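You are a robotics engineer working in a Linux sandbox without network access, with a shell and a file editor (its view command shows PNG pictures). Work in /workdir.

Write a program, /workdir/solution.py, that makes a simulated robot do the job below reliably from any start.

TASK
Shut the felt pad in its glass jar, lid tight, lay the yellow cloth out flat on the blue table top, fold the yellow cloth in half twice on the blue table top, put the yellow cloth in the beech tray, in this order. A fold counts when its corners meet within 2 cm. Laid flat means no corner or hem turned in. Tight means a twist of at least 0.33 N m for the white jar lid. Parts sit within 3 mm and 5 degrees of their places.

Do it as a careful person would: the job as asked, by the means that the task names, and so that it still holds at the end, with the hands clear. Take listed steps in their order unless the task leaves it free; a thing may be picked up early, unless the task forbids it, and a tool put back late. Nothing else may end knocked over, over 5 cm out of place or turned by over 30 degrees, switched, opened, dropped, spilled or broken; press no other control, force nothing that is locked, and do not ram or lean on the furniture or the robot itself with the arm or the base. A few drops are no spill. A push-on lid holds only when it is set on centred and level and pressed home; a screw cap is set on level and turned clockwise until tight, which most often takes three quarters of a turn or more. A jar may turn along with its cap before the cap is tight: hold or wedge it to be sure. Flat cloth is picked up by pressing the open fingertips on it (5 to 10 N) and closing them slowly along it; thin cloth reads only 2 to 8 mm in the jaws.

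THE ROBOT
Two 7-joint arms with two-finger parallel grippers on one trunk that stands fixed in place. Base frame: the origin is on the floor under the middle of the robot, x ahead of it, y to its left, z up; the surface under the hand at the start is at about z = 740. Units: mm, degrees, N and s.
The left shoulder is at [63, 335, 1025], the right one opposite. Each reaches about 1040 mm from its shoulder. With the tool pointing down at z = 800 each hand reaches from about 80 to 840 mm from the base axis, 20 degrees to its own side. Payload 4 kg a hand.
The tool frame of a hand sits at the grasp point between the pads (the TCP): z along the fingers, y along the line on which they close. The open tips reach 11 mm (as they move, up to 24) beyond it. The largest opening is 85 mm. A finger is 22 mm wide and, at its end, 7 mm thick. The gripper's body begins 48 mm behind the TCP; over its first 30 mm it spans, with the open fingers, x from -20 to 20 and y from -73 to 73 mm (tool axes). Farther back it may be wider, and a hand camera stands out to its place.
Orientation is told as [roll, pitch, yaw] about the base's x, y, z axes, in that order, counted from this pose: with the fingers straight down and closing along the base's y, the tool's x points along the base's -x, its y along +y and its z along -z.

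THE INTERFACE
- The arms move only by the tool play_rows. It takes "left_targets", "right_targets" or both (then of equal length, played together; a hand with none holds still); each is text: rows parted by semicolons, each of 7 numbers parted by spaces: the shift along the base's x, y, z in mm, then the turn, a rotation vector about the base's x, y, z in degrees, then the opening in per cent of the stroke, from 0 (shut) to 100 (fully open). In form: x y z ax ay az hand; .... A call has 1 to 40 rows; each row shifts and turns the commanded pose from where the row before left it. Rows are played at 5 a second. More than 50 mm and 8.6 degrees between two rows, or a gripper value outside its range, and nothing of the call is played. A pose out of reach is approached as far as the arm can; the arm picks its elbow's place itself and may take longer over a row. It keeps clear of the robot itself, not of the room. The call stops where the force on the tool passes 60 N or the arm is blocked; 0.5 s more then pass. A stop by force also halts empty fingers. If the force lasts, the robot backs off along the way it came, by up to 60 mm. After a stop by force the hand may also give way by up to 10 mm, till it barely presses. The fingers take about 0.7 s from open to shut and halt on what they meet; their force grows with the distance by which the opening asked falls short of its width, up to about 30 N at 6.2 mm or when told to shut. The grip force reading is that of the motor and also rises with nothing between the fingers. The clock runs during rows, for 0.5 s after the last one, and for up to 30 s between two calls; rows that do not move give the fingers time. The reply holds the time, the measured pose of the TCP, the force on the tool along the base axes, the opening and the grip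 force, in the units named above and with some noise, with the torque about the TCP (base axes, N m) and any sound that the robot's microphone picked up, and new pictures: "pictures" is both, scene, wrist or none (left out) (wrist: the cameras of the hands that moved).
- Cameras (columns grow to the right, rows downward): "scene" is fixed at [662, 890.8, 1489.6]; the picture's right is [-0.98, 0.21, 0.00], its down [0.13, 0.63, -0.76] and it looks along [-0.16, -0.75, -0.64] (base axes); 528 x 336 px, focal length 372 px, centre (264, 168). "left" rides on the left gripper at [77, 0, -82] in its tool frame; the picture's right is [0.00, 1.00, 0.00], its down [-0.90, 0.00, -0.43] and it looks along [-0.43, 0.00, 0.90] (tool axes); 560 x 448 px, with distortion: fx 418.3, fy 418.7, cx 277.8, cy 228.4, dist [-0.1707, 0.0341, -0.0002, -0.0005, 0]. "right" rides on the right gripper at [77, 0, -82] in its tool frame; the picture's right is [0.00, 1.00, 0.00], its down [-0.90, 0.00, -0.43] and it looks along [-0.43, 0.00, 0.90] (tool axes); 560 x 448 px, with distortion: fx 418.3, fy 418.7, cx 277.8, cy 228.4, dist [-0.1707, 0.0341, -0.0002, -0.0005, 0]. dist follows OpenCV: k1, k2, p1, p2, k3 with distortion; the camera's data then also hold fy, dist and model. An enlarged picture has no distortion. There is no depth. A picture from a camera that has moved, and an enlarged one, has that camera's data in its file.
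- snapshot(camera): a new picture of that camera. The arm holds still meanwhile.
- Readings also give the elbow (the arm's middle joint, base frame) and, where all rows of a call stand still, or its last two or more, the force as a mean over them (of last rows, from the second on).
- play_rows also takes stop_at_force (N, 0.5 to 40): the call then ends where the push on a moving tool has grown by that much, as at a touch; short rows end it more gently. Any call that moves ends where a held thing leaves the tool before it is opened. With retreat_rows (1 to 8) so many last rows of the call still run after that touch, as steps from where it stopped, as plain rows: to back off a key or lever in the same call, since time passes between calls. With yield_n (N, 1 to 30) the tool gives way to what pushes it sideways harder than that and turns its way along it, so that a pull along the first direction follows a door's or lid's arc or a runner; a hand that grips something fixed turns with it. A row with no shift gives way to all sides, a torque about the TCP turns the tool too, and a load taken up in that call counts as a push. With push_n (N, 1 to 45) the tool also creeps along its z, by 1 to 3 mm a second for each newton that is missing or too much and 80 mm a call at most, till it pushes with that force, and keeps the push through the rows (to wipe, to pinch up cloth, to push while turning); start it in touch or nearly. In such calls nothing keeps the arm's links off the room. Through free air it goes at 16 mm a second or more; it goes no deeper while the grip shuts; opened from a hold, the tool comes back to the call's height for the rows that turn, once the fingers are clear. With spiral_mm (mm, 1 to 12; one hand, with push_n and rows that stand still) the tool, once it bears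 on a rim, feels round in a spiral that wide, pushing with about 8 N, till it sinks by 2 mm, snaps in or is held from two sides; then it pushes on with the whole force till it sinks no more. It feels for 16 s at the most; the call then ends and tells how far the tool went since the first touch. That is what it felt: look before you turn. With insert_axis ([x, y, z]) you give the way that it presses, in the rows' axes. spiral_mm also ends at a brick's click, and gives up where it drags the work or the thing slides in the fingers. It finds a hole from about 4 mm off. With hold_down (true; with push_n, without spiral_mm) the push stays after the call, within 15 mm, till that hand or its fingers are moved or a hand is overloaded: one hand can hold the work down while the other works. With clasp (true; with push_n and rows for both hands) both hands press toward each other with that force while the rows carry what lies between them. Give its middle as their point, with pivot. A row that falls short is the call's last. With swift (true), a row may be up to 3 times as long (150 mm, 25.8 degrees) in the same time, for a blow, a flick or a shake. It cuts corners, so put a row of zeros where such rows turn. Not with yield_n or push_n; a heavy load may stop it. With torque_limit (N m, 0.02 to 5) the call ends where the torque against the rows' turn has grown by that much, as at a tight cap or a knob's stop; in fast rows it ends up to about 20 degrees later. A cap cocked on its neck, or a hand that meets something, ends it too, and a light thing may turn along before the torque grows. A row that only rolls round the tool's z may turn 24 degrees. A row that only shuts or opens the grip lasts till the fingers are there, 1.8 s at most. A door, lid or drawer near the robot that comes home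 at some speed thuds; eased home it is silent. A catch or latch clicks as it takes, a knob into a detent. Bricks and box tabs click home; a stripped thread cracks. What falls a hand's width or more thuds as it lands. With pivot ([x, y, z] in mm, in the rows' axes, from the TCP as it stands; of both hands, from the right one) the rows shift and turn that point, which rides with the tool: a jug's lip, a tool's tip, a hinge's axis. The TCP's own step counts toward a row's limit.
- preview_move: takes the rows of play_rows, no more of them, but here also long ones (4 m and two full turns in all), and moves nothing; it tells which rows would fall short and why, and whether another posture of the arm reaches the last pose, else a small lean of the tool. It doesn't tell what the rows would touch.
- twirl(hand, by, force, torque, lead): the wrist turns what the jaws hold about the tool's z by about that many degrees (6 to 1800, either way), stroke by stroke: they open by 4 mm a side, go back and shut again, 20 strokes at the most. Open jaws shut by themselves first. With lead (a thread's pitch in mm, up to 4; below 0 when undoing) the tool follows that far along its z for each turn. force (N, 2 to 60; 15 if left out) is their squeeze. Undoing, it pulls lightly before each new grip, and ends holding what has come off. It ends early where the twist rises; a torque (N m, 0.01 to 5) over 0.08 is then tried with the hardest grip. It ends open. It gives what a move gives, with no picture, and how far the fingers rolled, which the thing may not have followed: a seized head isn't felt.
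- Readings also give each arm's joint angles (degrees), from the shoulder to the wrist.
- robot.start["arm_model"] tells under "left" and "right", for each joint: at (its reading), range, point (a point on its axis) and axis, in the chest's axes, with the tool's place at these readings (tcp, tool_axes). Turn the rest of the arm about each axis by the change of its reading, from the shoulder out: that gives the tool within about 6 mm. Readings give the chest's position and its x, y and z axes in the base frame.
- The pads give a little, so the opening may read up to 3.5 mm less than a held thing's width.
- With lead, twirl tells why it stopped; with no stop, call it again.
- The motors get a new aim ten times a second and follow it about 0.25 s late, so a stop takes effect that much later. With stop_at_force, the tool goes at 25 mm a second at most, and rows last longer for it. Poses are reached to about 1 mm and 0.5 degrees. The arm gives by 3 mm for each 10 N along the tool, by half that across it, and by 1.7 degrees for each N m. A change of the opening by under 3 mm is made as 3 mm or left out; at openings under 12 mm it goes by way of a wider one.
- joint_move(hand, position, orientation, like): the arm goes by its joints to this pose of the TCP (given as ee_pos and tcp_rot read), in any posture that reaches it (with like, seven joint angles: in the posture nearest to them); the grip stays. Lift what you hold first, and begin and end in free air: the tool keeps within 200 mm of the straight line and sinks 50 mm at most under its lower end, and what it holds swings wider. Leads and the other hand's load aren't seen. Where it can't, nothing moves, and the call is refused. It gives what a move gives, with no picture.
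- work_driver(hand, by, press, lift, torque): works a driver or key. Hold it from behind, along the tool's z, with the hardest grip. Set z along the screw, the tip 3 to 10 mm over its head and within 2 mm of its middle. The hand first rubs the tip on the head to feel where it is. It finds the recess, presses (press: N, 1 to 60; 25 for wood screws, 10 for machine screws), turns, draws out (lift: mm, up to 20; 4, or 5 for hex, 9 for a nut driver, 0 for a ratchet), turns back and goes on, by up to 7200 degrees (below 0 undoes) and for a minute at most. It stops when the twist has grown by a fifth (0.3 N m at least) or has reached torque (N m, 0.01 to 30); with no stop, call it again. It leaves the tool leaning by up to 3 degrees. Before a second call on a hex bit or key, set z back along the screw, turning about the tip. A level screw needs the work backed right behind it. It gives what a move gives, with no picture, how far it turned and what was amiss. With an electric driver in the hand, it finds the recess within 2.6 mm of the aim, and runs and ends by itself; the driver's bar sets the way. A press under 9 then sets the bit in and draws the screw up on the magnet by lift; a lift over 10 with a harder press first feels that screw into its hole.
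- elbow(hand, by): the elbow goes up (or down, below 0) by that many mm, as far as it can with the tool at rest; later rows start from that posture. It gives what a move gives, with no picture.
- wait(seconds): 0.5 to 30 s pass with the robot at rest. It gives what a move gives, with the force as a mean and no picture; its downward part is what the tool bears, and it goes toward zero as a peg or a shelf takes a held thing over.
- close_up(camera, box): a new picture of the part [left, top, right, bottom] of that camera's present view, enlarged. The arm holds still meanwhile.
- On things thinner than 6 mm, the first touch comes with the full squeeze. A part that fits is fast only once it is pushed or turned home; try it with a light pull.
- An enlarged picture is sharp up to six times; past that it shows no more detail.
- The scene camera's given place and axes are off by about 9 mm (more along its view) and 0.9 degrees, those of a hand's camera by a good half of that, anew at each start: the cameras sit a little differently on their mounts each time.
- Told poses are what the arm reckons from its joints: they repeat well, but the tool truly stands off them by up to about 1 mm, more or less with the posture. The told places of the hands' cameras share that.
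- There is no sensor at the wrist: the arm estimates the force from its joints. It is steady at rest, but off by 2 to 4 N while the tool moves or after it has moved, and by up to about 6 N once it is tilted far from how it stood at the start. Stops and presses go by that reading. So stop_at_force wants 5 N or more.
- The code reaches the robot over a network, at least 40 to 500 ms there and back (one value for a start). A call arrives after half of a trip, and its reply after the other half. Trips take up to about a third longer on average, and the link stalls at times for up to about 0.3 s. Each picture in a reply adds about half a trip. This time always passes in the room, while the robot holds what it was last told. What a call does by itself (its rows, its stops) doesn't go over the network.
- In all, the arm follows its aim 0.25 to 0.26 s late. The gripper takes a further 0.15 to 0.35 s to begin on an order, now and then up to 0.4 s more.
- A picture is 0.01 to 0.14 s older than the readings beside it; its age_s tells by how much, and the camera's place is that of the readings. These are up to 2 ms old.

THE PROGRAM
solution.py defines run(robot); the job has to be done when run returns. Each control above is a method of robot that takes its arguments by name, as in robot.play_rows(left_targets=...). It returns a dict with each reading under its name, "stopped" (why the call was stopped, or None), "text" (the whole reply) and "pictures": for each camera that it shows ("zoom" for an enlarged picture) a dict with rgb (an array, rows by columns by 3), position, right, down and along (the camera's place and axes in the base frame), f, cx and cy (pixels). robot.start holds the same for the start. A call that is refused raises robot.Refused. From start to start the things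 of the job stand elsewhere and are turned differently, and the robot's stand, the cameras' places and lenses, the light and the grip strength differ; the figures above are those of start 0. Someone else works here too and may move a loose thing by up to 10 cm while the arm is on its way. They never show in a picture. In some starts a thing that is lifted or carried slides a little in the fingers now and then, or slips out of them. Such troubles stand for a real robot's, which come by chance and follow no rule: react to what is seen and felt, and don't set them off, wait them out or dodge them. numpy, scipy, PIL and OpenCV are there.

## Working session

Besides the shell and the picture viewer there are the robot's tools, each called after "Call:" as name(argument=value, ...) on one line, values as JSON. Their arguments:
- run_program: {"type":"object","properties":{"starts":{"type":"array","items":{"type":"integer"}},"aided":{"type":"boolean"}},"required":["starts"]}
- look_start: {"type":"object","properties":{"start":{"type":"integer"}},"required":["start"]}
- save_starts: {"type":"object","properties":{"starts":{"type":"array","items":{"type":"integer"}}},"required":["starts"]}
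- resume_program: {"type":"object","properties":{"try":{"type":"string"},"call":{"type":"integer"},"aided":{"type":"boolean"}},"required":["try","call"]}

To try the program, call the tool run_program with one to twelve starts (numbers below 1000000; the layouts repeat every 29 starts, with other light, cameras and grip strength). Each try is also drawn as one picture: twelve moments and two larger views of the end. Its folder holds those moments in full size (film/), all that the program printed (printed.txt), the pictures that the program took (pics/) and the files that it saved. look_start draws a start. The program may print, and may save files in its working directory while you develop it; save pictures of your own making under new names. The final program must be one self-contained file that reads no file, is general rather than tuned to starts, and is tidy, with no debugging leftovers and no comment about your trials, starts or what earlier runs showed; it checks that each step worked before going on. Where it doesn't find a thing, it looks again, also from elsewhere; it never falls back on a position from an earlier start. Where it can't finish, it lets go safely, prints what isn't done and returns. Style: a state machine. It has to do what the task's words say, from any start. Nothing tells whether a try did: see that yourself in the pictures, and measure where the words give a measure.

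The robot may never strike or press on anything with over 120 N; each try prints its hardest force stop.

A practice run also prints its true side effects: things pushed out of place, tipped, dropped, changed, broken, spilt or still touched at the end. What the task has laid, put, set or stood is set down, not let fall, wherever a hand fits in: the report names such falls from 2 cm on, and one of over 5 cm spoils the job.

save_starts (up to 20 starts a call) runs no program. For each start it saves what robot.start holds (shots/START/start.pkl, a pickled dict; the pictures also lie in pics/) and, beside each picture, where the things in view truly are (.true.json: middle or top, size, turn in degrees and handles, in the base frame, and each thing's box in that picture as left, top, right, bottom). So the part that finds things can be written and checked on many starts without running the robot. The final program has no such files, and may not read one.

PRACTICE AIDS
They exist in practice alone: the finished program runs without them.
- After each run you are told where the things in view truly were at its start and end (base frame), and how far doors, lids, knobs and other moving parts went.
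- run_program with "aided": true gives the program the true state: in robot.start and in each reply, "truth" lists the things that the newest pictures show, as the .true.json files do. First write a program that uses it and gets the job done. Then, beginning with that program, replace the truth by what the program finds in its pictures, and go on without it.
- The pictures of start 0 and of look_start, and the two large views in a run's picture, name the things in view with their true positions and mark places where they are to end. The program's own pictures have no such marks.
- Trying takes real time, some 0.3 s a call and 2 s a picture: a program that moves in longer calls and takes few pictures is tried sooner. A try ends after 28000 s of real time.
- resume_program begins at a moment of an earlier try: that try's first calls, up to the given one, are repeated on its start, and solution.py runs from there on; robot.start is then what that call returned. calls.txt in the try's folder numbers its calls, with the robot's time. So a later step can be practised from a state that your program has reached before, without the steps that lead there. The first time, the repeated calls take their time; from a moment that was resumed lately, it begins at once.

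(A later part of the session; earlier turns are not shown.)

Call:
run_program(starts=[204,205,207,209,212,213,216,219,221,223,224,225], aided=true)

```text
start 204: the program ran to its end; ended at 1601 s after 745 calls; force stops 2, the hardest at 70 N; side effects: none; picture: runs/077_start204/film.png
truly, at the start (base frame, mm): glass jar middle [484.0, 370.0, 770.0], turned 10.0 degrees; felt pad middle [564.0, 238.0, 752.0], turned -35.0 degrees; white jar lid middle [613.0, 140.0, 747.0], turned 20.0 degrees; yellow cloth middle [601.0, -11.0, 762.0], its own corners [[583.0, -1.0, 741.0], [535.0, -123.0, 741.0], [710.0, -72.0, 741.0], [640.0, 126.0, 741.0]], 26% lying open; blue table top top [650.0, -90.0, 740.0], turned 90.0 degrees; cloth tray top [565.0, -376.0, 746.0], turned -89.0 degrees; short maple divider middle [365.0, 592.0, 769.0], turned -90.0 degrees; beech tray middle [565.0, -376.0, 757.0], turned -89.0 degrees
truly, at the end (base frame, mm): glass jar middle [482.0, 376.0, 770.0], turned -69.0 degrees; white jar lid middle [482.0, 376.0, 796.0], turned 61.0 degrees; yellow cloth middle [624.0, 44.0, 742.0], its own corners [[794.0, -144.0, 746.0], [796.0, 201.0, 741.0], [462.0, 238.0, 745.0], [426.0, -110.0, 742.0]], 94% lying open; blue table top top [650.0, -90.0, 740.0], turned 90.0 degrees; cloth tray top [565.0, -376.0, 746.0], turned -89.0 degrees; beech tray middle [565.0, -376.0, 757.0], turned -89.0 degrees
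lid: the lid did not sit level on the jar
flatten: the fingers caught no cloth

start 205: the program ran to its end; ended at 1615 s after 675 calls; force stops 1, the hardest at 60 N; side effects: none; picture: runs/077_start205/film.png
truly, at the start (base frame, mm): glass jar middle [612.0, 187.0, 770.0], turned -160.0 degrees; felt pad middle [550.0, 278.0, 752.0], turned -2.0 degrees; white jar lid middle [770.0, 247.0, 747.0], turned 6.0 degrees; yellow cloth middle [717.0, 25.0, 761.0], its own corners [[686.0, 22.0, 741.0], [735.0, -98.0, 766.0], [781.0, -11.0, 741.0], [741.0, 164.0, 741.0]], 25% lying open; blue table top top [700.0, -90.0, 740.0], turned 90.0 degrees; cloth tray top [753.0, -403.0, 746.0], turned -69.0 degrees; beech tray middle [753.0, -403.0, 757.0], turned -69.0 degrees
truly, at the end (base frame, mm): glass jar middle [503.0, 372.0, 770.0], turned 137.0 degrees; white jar lid middle [503.0, 372.0, 796.0], turned 43.0 degrees; yellow cloth middle [713.0, 3.0, 750.0], its own corners [[834.0, 79.0, 741.0], [565.0, 64.0, 742.0], [534.0, 92.0, 741.0], [785.0, 35.0, 742.0]], 41% lying open; blue table top top [700.0, -90.0, 740.0], turned 90.0 degrees; cloth tray top [753.0, -403.0, 746.0], turned -69.0 degrees; beech tray middle [753.0, -403.0, 757.0], turned -69.0 degrees
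second_fold: the fingers caught no cloth
flatten: stopped in row 10 (right hand): the force on the tool passed its limit at 60 N (the readings are from after the stop); the commanded pose is now the measured one

start 207: the program ran to its end; ended at 1653 s after 615 calls; force stops 0; side effects: none; picture: runs/077_start207/film.png
truly, at the start (base frame, mm): glass jar middle [828.0, -214.0, 770.0], turned 134.0 degrees; felt pad middle [524.0, -245.0, 752.0], turned -52.0 degrees; white jar lid middle [583.0, -158.0, 747.0], turned 114.0 degrees; yellow cloth middle [534.0, -504.0, 762.0], its own corners [[517.0, -490.0, 741.0], [434.0, -565.0, 741.0], [632.0, -595.0, 741.0], [637.0, -448.0, 741.0]], 25% lying open; blue table top top [502.0, -488.0, 740.0], turned 45.0 degrees; cloth tray top [343.0, -748.0, 746.0], turned -141.0 degrees; beech tray middle [343.0, -748.0, 757.0], turned -141.0 degrees
truly, at the end (base frame, mm): glass jar middle [698.0, -25.0, 770.0], turned 22.0 degrees; white jar lid middle [698.0, -25.0, 796.0], turned 82.0 degrees; yellow cloth middle [555.0, -382.0, 742.0], its own corners [[567.0, -581.0, 741.0], [680.0, -267.0, 741.0], [692.0, -238.0, 743.0], [575.0, -567.0, 752.0]], 52% lying open; blue table top top [502.0, -488.0, 740.0], turned 45.0 degrees; cloth tray top [343.0, -748.0, 746.0], turned -141.0 degrees

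start 209: the program ran to its end; ended at 495 s after 226 calls; force stops 0; side effects: none; picture: runs/077_start209/film.png
truly, at the start (base frame, mm): glass jar middle [513.0, 202.0, 770.0], turned -173.0 degrees; felt pad middle [548.0, 94.0, 752.0], turned -114.0 degrees; white jar lid middle [616.0, 200.0, 747.0], turned -53.0 degrees; yellow cloth middle [709.0, -32.0, 762.0], its own corners [[690.0, -24.0, 741.0], [634.0, -136.0, 741.0], [815.0, -51.0, 742.0], [799.0, 54.0, 741.0]], 26% lying open; blue table top top [650.0, -140.0, 740.0], turned 90.0 degrees; cloth tray top [630.0, -442.0, 746.0], turned -77.0 degrees; beech tray middle [630.0, -442.0, 757.0], turned -77.0 degrees; short maple divider middle [365.0, 542.0, 769.0], turned -90.0 degrees
truly, at the end (base frame, mm): glass jar middle [454.0, -234.0, 770.0], turned 59.0 degrees; white jar lid middle [454.0, -234.0, 800.0], turned -108.0 degrees; yellow cloth middle [711.0, -232.0, 757.0], its own corners [[729.0, -159.0, 742.0], [693.0, -189.0, 741.0], [852.0, -156.0, 742.0], [731.0, -253.0, 799.0]], 23% lying open; blue table top top [650.0, -140.0, 740.0], turned 90.0 degrees; cloth tray top [630.0, -443.0, 746.0], turned -77.0 degrees; beech tray middle [630.0, -443.0, 757.0], turned -77.0 degrees
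lid: a hand fell short of its aim
Not done: the lid is not tight; the cloth has not lain flat; the cloth is not folded twice; the cloth is not in the tray

start 212: the program ran to its end; ended at 1754 s after 804 calls; force stops 0; side effects: none; picture: runs/077_start212/film.png
truly, at the start (base frame, mm): glass jar middle [516.0, 445.0, 770.0], turned 24.0 degrees; felt pad middle [665.0, 145.0, 752.0], turned 83.0 degrees; white jar lid middle [362.0, 306.0, 747.0], turned 32.0 degrees; yellow cloth middle [572.0, 25.0, 762.0], its own corners [[542.0, 28.0, 741.0], [528.0, -99.0, 741.0], [668.0, 9.0, 741.0], [634.0, 173.0, 741.0]], 27% lying open; cloth tray top [582.0, -290.0, 746.0], turned -109.0 degrees; beech tray middle [582.0, -290.0, 757.0], turned -109.0 degrees
truly, at the end (base frame, mm): glass jar middle [358.0, 471.0, 770.0], turned -43.0 degrees; white jar lid middle [358.0, 471.0, 796.0], turned 76.0 degrees; yellow cloth middle [566.0, -282.0, 751.0], its own corners [[496.0, -179.0, 751.0], [496.0, -177.0, 749.0], [491.0, -194.0, 747.0], [489.0, -197.0, 757.0]], 26% lying open; blue table top top [550.0, 10.0, 740.0], turned 90.0 degrees; cloth tray top [582.0, -290.0, 746.0], turned -109.0 degrees; short maple divider middle [265.0, 692.0, 769.0], turned -90.0 degrees; short maple divider middle [265.0, 722.0, 769.0], turned -90.0 degrees; short maple divider middle [265.0, 752.0, 769.0], turned -90.0 degrees; red wedge middle [419.0, 785.0, 752.0], turned -90.0 degrees; short maple divider middle [265.0, 782.0, 769.0], turned -90.0 degrees; slotted holder middle [265.0, 782.0, 750.0], turned -90.0 degrees
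flatten: stopped in row 4 (left hand): the arm was blocked (arm near the other arm); the commanded pose is now the measured one

start 213: the program ran to its end; ended at 1643 s after 625 calls; force stops 0; side effects: none; picture: runs/077_start213/film.png
truly, at the start (base frame, mm): glass jar middle [376.0, 822.0, 770.0], turned 17.0 degrees; felt pad middle [342.0, 448.0, 752.0], turned -150.0 degrees; white jar lid middle [282.0, 733.0, 747.0], turned -102.0 degrees; yellow cloth middle [511.0, 524.0, 763.0], its own corners [[494.0, 505.0, 741.0], [559.0, 387.0, 741.0], [627.0, 573.0, 741.0], [461.0, 667.0, 741.0]], 26% lying open; cloth tray top [730.0, 332.0, 746.0], turned -76.0 degrees
truly, at the end (base frame, mm): glass jar middle [88.0, 691.0, 770.0], turned -32.0 degrees; white jar lid middle [88.0, 691.0, 796.0], turned -80.0 degrees; yellow cloth middle [390.0, 647.0, 743.0], its own corners [[375.0, 402.0, 741.0], [179.0, 605.0, 755.0], [382.0, 817.0, 741.0], [617.0, 635.0, 741.0]], 75% lying open; blue table top top [559.0, 502.0, 740.0], turned 135.0 degrees; cloth tray top [730.0, 332.0, 746.0], turned -76.0 degrees; short maple divider middle [-125.0, 783.0, 769.0], turned -45.0 degrees; short maple divider middle [-146.0, 804.0, 769.0], turned -45.0 degrees; short maple divider middle [-168.0, 825.0, 769.0], turned -45.0 degrees
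flatten: the fingers caught no cloth
flatten: the fingers caught no cloth

start 216: the program ran to its end; ended at 1676 s after 746 calls; force stops 1, the hardest at 60 N; side effects: none; picture: runs/077_start216/film.png
truly, at the start (base frame, mm): glass jar middle [635.0, 163.0, 770.0], turned 128.0 degrees; felt pad middle [466.0, 315.0, 752.0], turned 66.0 degrees; white jar lid middle [666.0, 364.0, 747.0], turned -101.0 degrees; yellow cloth middle [668.0, -53.0, 764.0], its own corners [[652.0, -50.0, 741.0], [589.0, -158.0, 741.0], [769.0, -96.0, 741.0], [743.0, 55.0, 741.0]], 22% lying open; blue table top top [650.0, -90.0, 740.0], turned 90.0 degrees; cloth tray top [691.0, -306.0, 746.0], turned -100.0 degrees; beech tray middle [691.0, -306.0, 757.0], turned -100.0 degrees
truly, at the end (base frame, mm): glass jar middle [453.0, 370.0, 770.0], turned 56.0 degrees; white jar lid middle [453.0, 370.0, 796.0], turned -103.0 degrees; yellow cloth middle [628.0, 111.0, 749.0], its own corners [[616.0, 201.0, 746.0], [700.0, 216.0, 741.0], [507.0, 171.0, 741.0], [509.0, 166.0, 751.0]], 34% lying open; blue table top top [650.0, -90.0, 740.0], turned 90.0 degrees; cloth tray top [691.0, -306.0, 746.0], turned -100.0 degrees
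flatten: stopped in row 18 (left hand): the arm was blocked (arm near the other arm); the commanded pose is now the measured one
flatten: the fingers caught no cloth

start 219: the program ran to its end; ended at 1604 s after 712 calls; force stops 0; side effects: none; picture: runs/077_start219/film.png
truly, at the start (base frame, mm): glass jar middle [309.0, 563.0, 770.0], turned 163.0 degrees; felt pad middle [183.0, 637.0, 752.0], turned 20.0 degrees; white jar lid middle [256.0, 692.0, 747.0], turned -5.0 degrees; yellow cloth middle [614.0, 486.0, 763.0], its own corners [[593.0, 488.0, 741.0], [616.0, 358.0, 741.0], [712.0, 531.0, 741.0], [643.0, 615.0, 768.0]], 23% lying open; blue table top top [594.0, 467.0, 740.0], turned 135.0 degrees; cloth tray top [759.0, 275.0, 746.0], turned -55.0 degrees; short maple divider middle [-90.0, 747.0, 769.0], turned -45.0 degrees; short maple divider middle [-111.0, 769.0, 769.0], turned -45.0 degrees; short maple divider middle [-132.0, 790.0, 769.0], turned -45.0 degrees
truly, at the end (base frame, mm): glass jar middle [134.0, 659.0, 770.0], turned 118.0 degrees; white jar lid middle [134.0, 659.0, 796.0], turned 23.0 degrees; yellow cloth middle [420.0, 625.0, 744.0], its own corners [[655.0, 716.0, 741.0], [424.0, 816.0, 763.0], [206.0, 529.0, 741.0], [470.0, 390.0, 741.0]], 80% lying open; blue table top top [594.0, 467.0, 740.0], turned 135.0 degrees; cloth tray top [759.0, 275.0, 746.0], turned -55.0 degrees; short maple divider middle [-90.0, 747.0, 769.0], turned -45.0 degrees; short maple divider middle [-111.0, 769.0, 769.0], turned -45.0 degrees; short maple divider middle [-132.0, 790.0, 769.0], turned -45.0 degrees
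flatten: the fingers caught no cloth
second_fold: the fingers caught no cloth

start 221: the program ran to its end; ended at 1636 s after 658 calls; force stops 0; side effects: none; picture: runs/077_start221/film.png
truly, at the start (base frame, mm): glass jar middle [626.0, 198.0, 770.0], turned 30.0 degrees; felt pad middle [692.0, 379.0, 752.0], turned -119.0 degrees; white jar lid middle [562.0, 338.0, 747.0], turned 50.0 degrees; yellow cloth middle [664.0, -5.0, 765.0], its own corners [[647.0, 24.0, 741.0], [545.0, -84.0, 741.0], [741.0, -75.0, 741.0], [822.0, 84.0, 741.0]], 28% lying open; blue table top top [700.0, -40.0, 740.0], turned 90.0 degrees; cloth tray top [672.0, -291.0, 746.0], turned -56.0 degrees; beech tray middle [672.0, -291.0, 757.0], turned -56.0 degrees
truly, at the end (base frame, mm): glass jar middle [499.0, 419.0, 770.0], turned -33.0 degrees; white jar lid middle [499.0, 419.0, 796.0], turned 39.0 degrees; yellow cloth middle [675.0, 159.0, 744.0], its own corners [[854.0, 251.0, 741.0], [514.0, 295.0, 741.0], [500.0, 25.0, 741.0], [853.0, 30.0, 741.0]], 72% lying open; blue table top top [700.0, -40.0, 740.0], turned 90.0 degrees; cloth tray top [672.0, -291.0, 746.0], turned -56.0 degrees; short maple divider middle [415.0, 642.0, 769.0], turned -90.0 degrees; short maple divider middle [415.0, 672.0, 769.0], turned -90.0 degrees; short maple divider middle [415.0, 702.0, 769.0], turned -90.0 degrees

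start 223: the program ran to its end; ended at 1621 s after 661 calls; force stops 0; side effects: none; picture: runs/077_start223/film.png
truly, at the start (base frame, mm): glass jar middle [584.0, 212.0, 770.0], turned 70.0 degrees; felt pad middle [395.0, 94.0, 752.0], turned -66.0 degrees; white jar lid middle [436.0, 321.0, 747.0], turned 2.0 degrees; yellow cloth middle [572.0, 6.0, 762.0], its own corners [[545.0, 24.0, 741.0], [480.0, -81.0, 741.0], [653.0, -26.0, 742.0], [663.0, 129.0, 767.0]], 22% lying open; blue table top top [500.0, -40.0, 740.0], turned 90.0 degrees; cloth tray top [566.0, -329.0, 746.0], turned -93.0 degrees; beech tray middle [566.0, -329.0, 757.0], turned -93.0 degrees
truly, at the end (base frame, mm): glass jar middle [661.0, 417.0, 770.0], turned 43.0 degrees; white jar lid middle [661.0, 417.0, 796.0], turned 30.0 degrees; yellow cloth middle [542.0, 59.0, 744.0], its own corners [[677.0, 257.0, 744.0], [663.0, -81.0, 769.0], [396.0, -143.0, 741.0], [348.0, 207.0, 742.0]], 82% lying open; blue table top top [500.0, -40.0, 740.0], turned 90.0 degrees; cloth tray top [566.0, -329.0, 746.0], turned -93.0 degrees; beech tray middle [566.0, -329.0, 757.0], turned -93.0 degrees
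flatten: the fingers caught no cloth

start 224: the program ran to its end; ended at 1641 s after 728 calls; force stops 0; side effects: none; picture: runs/077_start224/film.png
truly, at the start (base frame, mm): glass jar middle [657.0, 199.0, 770.0], turned -136.0 degrees; felt pad middle [553.0, 245.0, 752.0], turned 88.0 degrees; white jar lid middle [471.0, 296.0, 747.0], turned -38.0 degrees; yellow cloth middle [478.0, -6.0, 764.0], its own corners [[459.0, -1.0, 741.0], [409.0, -118.0, 741.0], [559.0, -28.0, 758.0], [570.0, 99.0, 741.0]], 21% lying open; blue table top top [500.0, -40.0, 740.0], turned 90.0 degrees; cloth tray top [511.0, -319.0, 746.0], turned -99.0 degrees; beech tray middle [511.0, -319.0, 757.0], turned -99.0 degrees
truly, at the end (base frame, mm): glass jar middle [687.0, 417.0, 770.0], turned -13.0 degrees; white jar lid middle [687.0, 417.0, 796.0], turned 123.0 degrees; yellow cloth middle [569.0, 102.0, 751.0], its own corners [[649.0, 205.0, 746.0], [618.0, 169.0, 741.0], [520.0, 30.0, 741.0], [642.0, 211.0, 743.0]], 24% lying open; blue table top top [500.0, -40.0, 740.0], turned 90.0 degrees; cloth tray top [512.0, -319.0, 746.0], turned -99.0 degrees; beech tray middle [512.0, -319.0, 757.0], turned -99.0 degrees

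start 225: the program ran to its end; ended at 1623 s after 700 calls; force stops 0; side effects: none; picture: runs/077_start225/film.png
truly, at the start (base frame, mm): glass jar middle [807.0, -257.0, 770.0], turned 23.0 degrees; felt pad middle [638.0, -222.0, 752.0], turned 146.0 degrees; white jar lid middle [573.0, -348.0, 747.0], turned -24.0 degrees; yellow cloth middle [555.0, -550.0, 768.0], its own corners [[563.0, -530.0, 741.0], [435.0, -508.0, 741.0], [547.0, -660.0, 775.0], [704.0, -529.0, 763.0]], 21% lying open; blue table top top [573.0, -559.0, 740.0], turned 45.0 degrees; cloth tray top [400.0, -677.0, 746.0], turned -122.0 degrees; beech tray middle [400.0, -677.0, 757.0], turned -122.0 degrees
truly, at the end (base frame, mm): glass jar middle [758.0, -96.0, 770.0], turned -92.0 degrees; white jar lid middle [758.0, -96.0, 796.0], turned -41.0 degrees; yellow cloth middle [640.0, -437.0, 743.0], its own corners [[658.0, -678.0, 741.0], [459.0, -435.0, 741.0], [642.0, -182.0, 749.0], [889.0, -436.0, 742.0]], 91% lying open; blue table top top [573.0, -559.0, 740.0], turned 45.0 degrees; cloth tray top [400.0, -677.0, 746.0], turned -122.0 degrees; beech tray middle [400.0, -677.0, 757.0], turned -122.0 degrees
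```

```bash
cd /workdir; python tools/sum.py 077 | sed -E 's/<search.*<park [0-9]+>//; s/x{6,}/x+/g' | cut -c1-1300
```

```text
077 204  <flatte 361> 0.25 [182S t37f w90] >324 0.56 [343S t-47W w-180] >363 0.93 PULL 0.96 nopull SW1 0.97 nopull [332S t91W w0] >333 0.91 PULL 0.94 nopull SW2 0.99 nopull [310S t-85W w90] >301 0.91 PULL 0.98 nopull [340S t-81W w90] >335 0.90 PULL 0.90 SW1 0.92 PULL 0.92 [342S t93W w0] >354 0.90 PULL 0.98 nopull SW1 1.00F SLIDET 0.99F [FOLD 327 t4 w90] <second 1004> 0.50(est 9 true 3,5) [FOLD 162 t1 w0] <stow 1055> 0.26(est 19 true max 21) [STOW right 2] <check 1095> 0.26(est 41 true max 39) <unfold 1099> [154 t-93 w90] <flatte 1148> 0.29 [122 t-5 w-180] !flatten: the fingers caught no cloth! 0.30 [123S t-32 w90] >135 0.36 [263 t-63f w90] 0.66 [318S t82W w0] >334 0.92 PULL 0.90 SW1 0.91 [335S t-85W w90] >333 0.88x PULL 0.88 [322S t94W w0] >327 0.89 PULL 0.90 [319S t-89W w90] >312
077 205  <flatte 329> 0.26 [194S t17 w90] >297 0.68 [325S t-48W w-180] >343 0.87 PULL 0.90 nopull [342S t84W w90] >339 0.94x PULL 1.00F [FOLD 328 t-9 w0] <second 625> 0.51(est 10 true 6,10) [FOLD 162 t45 w-45] LOST !second_fold: the fingers caught no cloth! 0.46(est 54 true 2,10) [FOLD 162 t43 w-45] <stow 735> 0.35(est 229 true max 230) <unfold 744> [213 t-59 w90] <flatte 787> 0.28 [160S t-63f w90] >184 0.39 [159S t57f w90] LOST >251 0.50 [281S t9W w90] >350 LOST 0.36 [132S t-3f w90] >226 0.43 [264 t24f w90] 0.67 [340S t88W w0] >355 0.90 PULL 0.89 [310S t-86W w90] >323 0.80 PULL 0.96x PULL 0.97 SW2 1.01F [FOLD 331 t2 w0] <second 1383> 0.51(est 2 true 7,16) [FOLD 162 t46 w-45] <stow 1444> 0.28(est 71 true max 60) <unfold 1453> [151 t-37 w90] <flatte 1500> 0.23 [120S t-10f w90] >120 !flatten: stopped in row 10 (right hand): the force on the to! 0.17 [57S t-19 w90] >56
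077 207  <flatte 373> 0.24 [130S t-16 w0] >254 0.52 [169 t-31f w0] 0.47 [116 t0 w90] 0.65 SLIDET 0.69 [336S t-6W w0] >350 0.73 SLIDET 0.77 PULL 0.86 PULL 0.86 [340S t-89W w90] >369 LOST 0.90 PULL 1.00 nopull SW2 1.01F SLIDET 1.01Fx [FOLD 331 t-58 w-68] <second 1000> 0.51(est 12 true 8,25) [FOLD 163 t-24 w0] <stow 1092> 0.26(est 30 true max 26) [STOW right -1] <check 1154> 0.26(est 16 true max 25) <unfold 1158> [0 t-88 w0] <flatte 1202> 0.49 [273S t22W w90] >280 0.88 PULL 0.91 PULL 0.93 PULL 0.93 SW2 0.96 PULL 0.96 [296S t-23W w0] >307 0.95 PULL 0.97 PULL 0.98 nopullx [FOLD 323 t-55 w-68] <second 1644> 0.51(est 38 true 20,31) <unfold 1650>
077 209 <search 16> <pad 69> <lid 95> !lid: a hand fell short of its aim! <search 129> <free_t 166> 0.26(est None true max 252) [0 t-9f w90] <search 213> <free_t 250> 0.29(est None true max 210) [0 t97 w90] <search 293> <free_t 328> 0.16(est None true max 140) [0 t22f w90] <search 372> <free_t 409> 0.24(est None true max 247) [0 t14f w90] <search 454> !Not done: the lid is not tight; the cloth has not lain flat;!
077 212  <flatte 352> 0.23 [128S t-43f w90] >129 0.32 [127 t25f w90] 0.34 [245S t-59W w90] >326 0.33 [200 t11f w90] 0.43 [236 t17f w90] 0.64 [326S t88W w0] >341 0.92 PULL 0.97 PULL 0.98 nopull SW1 0.99F [FOLD 328 t85 w90] <second 773> 0.51(est 0 true 4,26) [FOLD 161 t0 w0] <stow 846> 0.27(est 27 true max 33) <unfold 856> [157 t94f w90] <flatte 905> 0.20 [136S t-19 w90] >196 0.25 [144S t1 w90] !flatten: stopped in row 4 (left hand): the arm was blocked (! 0.19 [114S t-41 w90] >211 0.41 [277S t5W w90] >374 0.65 [315S t36W w0] >315 0.86 PULL 0.96 PULL 0.97 SW1 0.98 PULL 0.98 [346S t2W w90] >353 0.82 PULL 0.98 nopull SW1 0.99F [FOLD 329 t0 w0] <second 1391> 0.53(est 43 true 22,45) <unfold 1396> [320S t-93W w90] >323 <flatte 1454> 0.47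 [254 t51f w90] 0.62 [332S t84W w0] >361 0.84 PULL 0.97 nopull SW1 0.98 nopull [FOLD 327 t7 w90] <second 1647> 0.51(est 12 true 4,12) [FOLD 163 t-0 w0] <stow 1708> 0.26(est 13 true max 19) [STOW right -12] <check 1750> 0.26(est 6 true max 23) <unfold 1753>
077 213  <flatte 355> 0.26 [208S t-56 w-180] >362 0.52 [153 t31f w-180] 0.56 SLIDET 0.74 [214 t-2f w-180] 0.56 SLIDET 0.70 [265S t-3W w0] >307 0.81 SLIDET 0.81 PULL 1.00F [324S t-89W w-180] >318 0.92 PULL 0.98 nopull SW1 0.99F SLIDET 0.99F [FOLD 322 t91 w-90] <second 922> 0.51(est 16 true 11,13) [FOLD 162 t23 w22] <stow 1013> 0.25(est 3 true max 105) [STOW  ] [STOW left 1] 0.27(est 44 true max 113) <unfold 1070> [169 t-22 w-180] <flatte 1119> 0.23 [132S t1f w-180] !flatten: the fingers caught no cloth! 0.22 [107S t-5f w-180] !flatten: the fingers caught no cloth! 0.21 [110S t-7f w-180] >112 0.30 [268 t-86f w-180] 0.73 [316S t6W w0] >319 0.84 PULL 0.91 PULL 0.93 PULL 0.91 SW2 0.91 [300S t-82W w-180] >291
077 216  <flatte 296> 0.21 [178S t46 w90] >257 0.48 [276 t31f w90] 0.75 [349S t87W w0] >355 1.00 nopull SW2 0.99 [338S t-94W w90] !flatten: stopped in row 18 (left hand): the arm was blocked ! 0.99 [341S t-94W w90] >330 0.97 PULL 0.99F [FOLD 330 t10 w0] <second 649> 0.51(est 1 true 6,15) [FOLD 161 t45 w-45] <stow 713> 0.26(est 27 true max 32) <unfold 723> [151 t-43 w90] <flatte 771> 0.48 [318S t90W w90] >340 0.47 [307S t-0W w90] >310 0.33 [304S t1W w90] !flatten: the fingers caught no cloth! 0.35 [308S t-3W w90] >306 0.43 [0 t-88 w0] 0.29 [214 t-8f w90] 0.26 [245 t-13f w90] 0.56 [268S t91W w90] >301 0.80 nopull [318S t-91W w90] >315 0.74 PULL 0.81xxxx SLIDEFxxxx PULL 0.82 [280S t-77W w90] >259 0.78 nopull [297S t89W w90] >310 0.77 PULL 0.84 PULL 0.84 [322S t92W w0] >330 0.95 PULL 1.00F [FOLD 329 t85 w90] <second 1597> 0.50(est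 4 true 6,13) [FOLD 160 t1 w0] <stow 1665> 0.34(est 194 true max 198) <unfold 1675>
077 219  <flatte 272> 0.23 [188S t-31 w-180] >203 0.35 [268 t-71f w-180] 0.39 [265 t-43f w-180] 0.47 [253 t6 w-180] 0.52 [345S t-23W w0] !flatten: the fingers caught no cloth! 0.53 [336S t-22W w0] >347 0.95 PULL 0.98 nopull SW1 1.00F [324S t-91W w-180] >320 0.81 PULL 0.99 nopull SW1 1.00Fx [FOLD 327 t82 w-90] <second 783> 0.50(est 13 true 9,11) [FOLD 159 t0 w0] !second_fold: the fingers caught no cloth! 0.43(est 92 true 3,10) [FOLD 162 t-4 w0] <stow 898> 0.27(est 44 true max 44) <unfold 906> [160 t-14 w-180] <flatte 960> 0.23 [135S t4f w-180] >127 0.24 [118S t-52f w-180] >156 0.33 [0 t76 w-180] 0.22 [148S t-9f w-180] >277 0.19 [0 t-0f w-180] 0.27 [177S t-83 w-180] >217 0.41 [247 t60f w-180] 0.75 [300S t7W w0] >317 0.80 SLIDET 0.93 PULL 0.99F [338S t-1W w0] >353 0.85 PULL 0.99F [313S t9W w-180] >317
077 221  <flatte 314> 0.28 [205S t64 w90] >338 0.47 [335S t-56W w-180] >357 0.95 PULL 0.98 nopull [FOLD 326 t-1 w-90] <second 528> 0.51(est 3 true 3,4) [FOLD 162 t-0 w0] <stow 608> 0.26(est 10 true max 13) [STOW right 25] <check 669> 0.26(est 3 true max 13) <unfold 673> [151 t-118 w90] <flatte 722> 0.62 [313S t89W w90] >324 0.80 PULL 0.84xxxx SLIDEFxxxx PULL 0.96xxxx PULL 0.98 nopull SW1 1.00F [FOLD 330 t-1 w-90] <second 965> 0.51(est 0 true 3,3) [FOLD 163 t0 w0] <stow 1051> 0.26(est 16 true max 15) [STOW right 25] <check 1108> 0.26(est 10 true max 13) <unfold 1112> [152 t-117 w90] <flatte 1160> 0.57xx SLIDEF [318S t88W w90] >322 0.80 nopull [329S t-88W w-180] >331 0.83 PULL 0.82 [328S t92W w90] >326 0.85x+ nopull [334S t-96W w-180] >332 0.82 PULL 0.85 PULL 0.85 [331S t87W w90] >339 0.79 nopull [305S t-92W w-180] >304
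077 223  <flatte 320> 0.23 [170S t45f w90] >368 0.47 [276 t-48f w90] 0.54 [266 t69f w90] 0.61 [255S t-87W w90] >293 0.70 [331S t97W w0] >338 0.84 PULL 0.97 nopull SW1 0.99F [FOLD 331 t-3 w0] LOST <second 719> 0.50(est 11 true 9,11) [FOLD 161 t-7 w68] <stow 790> 0.28(est 63 true max 45) <unfold 800> [151 t21f w90] <flatte 849> 0.23 [123S t-4f w90] >122 0.22 [97S t-36f w90] >132 0.22 [114S t18f w90] >125 0.39 [180S t84f w90] >226 0.26 [180 t11f w90] 0.62 [262S t85W w90] !flatten: the fingers caught no cloth! 0.60 [300S t94W w90] >321 LOST 0.41 [245 t-42f w90] 0.55 [272 t-1 w90] 0.59 [0 t43 w0] 0.31 [287S t80W w0] >352 0.41 [256 t55f w90] 0.61 [280S t-99W w90] >321 0.81 nopull [311S t106W w90] >331
077 224  <flatte 303> 0.21 [175S t30f w90] >266 0.57 [298S t139W w0] >329 0.76 nopull [306S t-19W w90] >330 0.81 PULL 0.99F [FOLD 325 t-1 w90] <second 538> 0.50(est 8 true 4,5) [FOLD 161 t1 w0] <stow 596> 0.26(est 26 true max 22) [STOW right -4] <check 640> 0.28(est 57 true max 58) <unfold 644> [117 t-89 w90] <flatte 687> 0.58 [345S t72W w90] >364 0.55 [304S t102W w0] >307 0.85 PULL 0.98 nopullxx [FOLD 322 t-2 w0] <second 885> 0.50(est 5 true 4,6) [FOLD 159 t-68 w22] <stow 974> 0.37(est 269 true max 291) <unfold 981> [215 t-102 w90] <flatte 1030> 0.41 [139 t-9 w90] 0.67 [315S t87W w90] >318 0.90 PULL 1.00F [FOLD 326 t-7 w90] <second 1200> 0.50(est 5 true 3,9) [FOLD 162 t-0 w0] <stow 1256> 0.26(est 19 true max 27) [STOW right -8] <check 1308> 0.26(est 8 true max 29) <unfold 1311> [155 t-79 w90] <flatte 1354> 0.60 SLIDET 0.61 [308S t-87W w90] >314 0.93 PULL 0.98 nopull SW1 1.01F [FOLD 332 t-4 w90] <second 1522> 0.51(est 1 true 5,6) [FOLD 162 t1 w0] <stow 1581> 0.28(est 67 true max 64) <unfold 1591> [153 t-79 w90] <flatte 1641>
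077 225  <flatte 301> 0.21 [169S t-33f w0] >368 0.50 [286S t-49W w-180] >273 0.75 nopull [270S t95W w0] >308 0.76 PULL 0.85 PULL 0.85 [348S t8W w-180] >359 0.82 SLIDET 0.86 PULL 0.99 nopull [334S t5W w-180] >346 0.86 PULL 0.94 nopull [326S t6W w-180] >357 0.96 SLIDET 0.99 PULL 1.00F [336S t5W w-180] >344 0.90 PULL 0.99 PULL 0.99F [323S t76W w0] >319 0.95 PULL 1.00F [FOLD 323 t-57 w-67] <second 1157> 0.50(est 7 true 27,77) [FOLD 141 t-20 w0] <stow 1229> 0.28(est 65 true max 57) <unfold 1238> [160 t-1f w0] <flatte 1297> 0.23 [132S t-16f w0] >133 0.24 [104S t19 w0] >114 0.24 [98S t40 w0] >96 0.23 [0 t43f w0] 0.35 [230S t91 w0] >246 0.83 [291S t88W w0] >297
```

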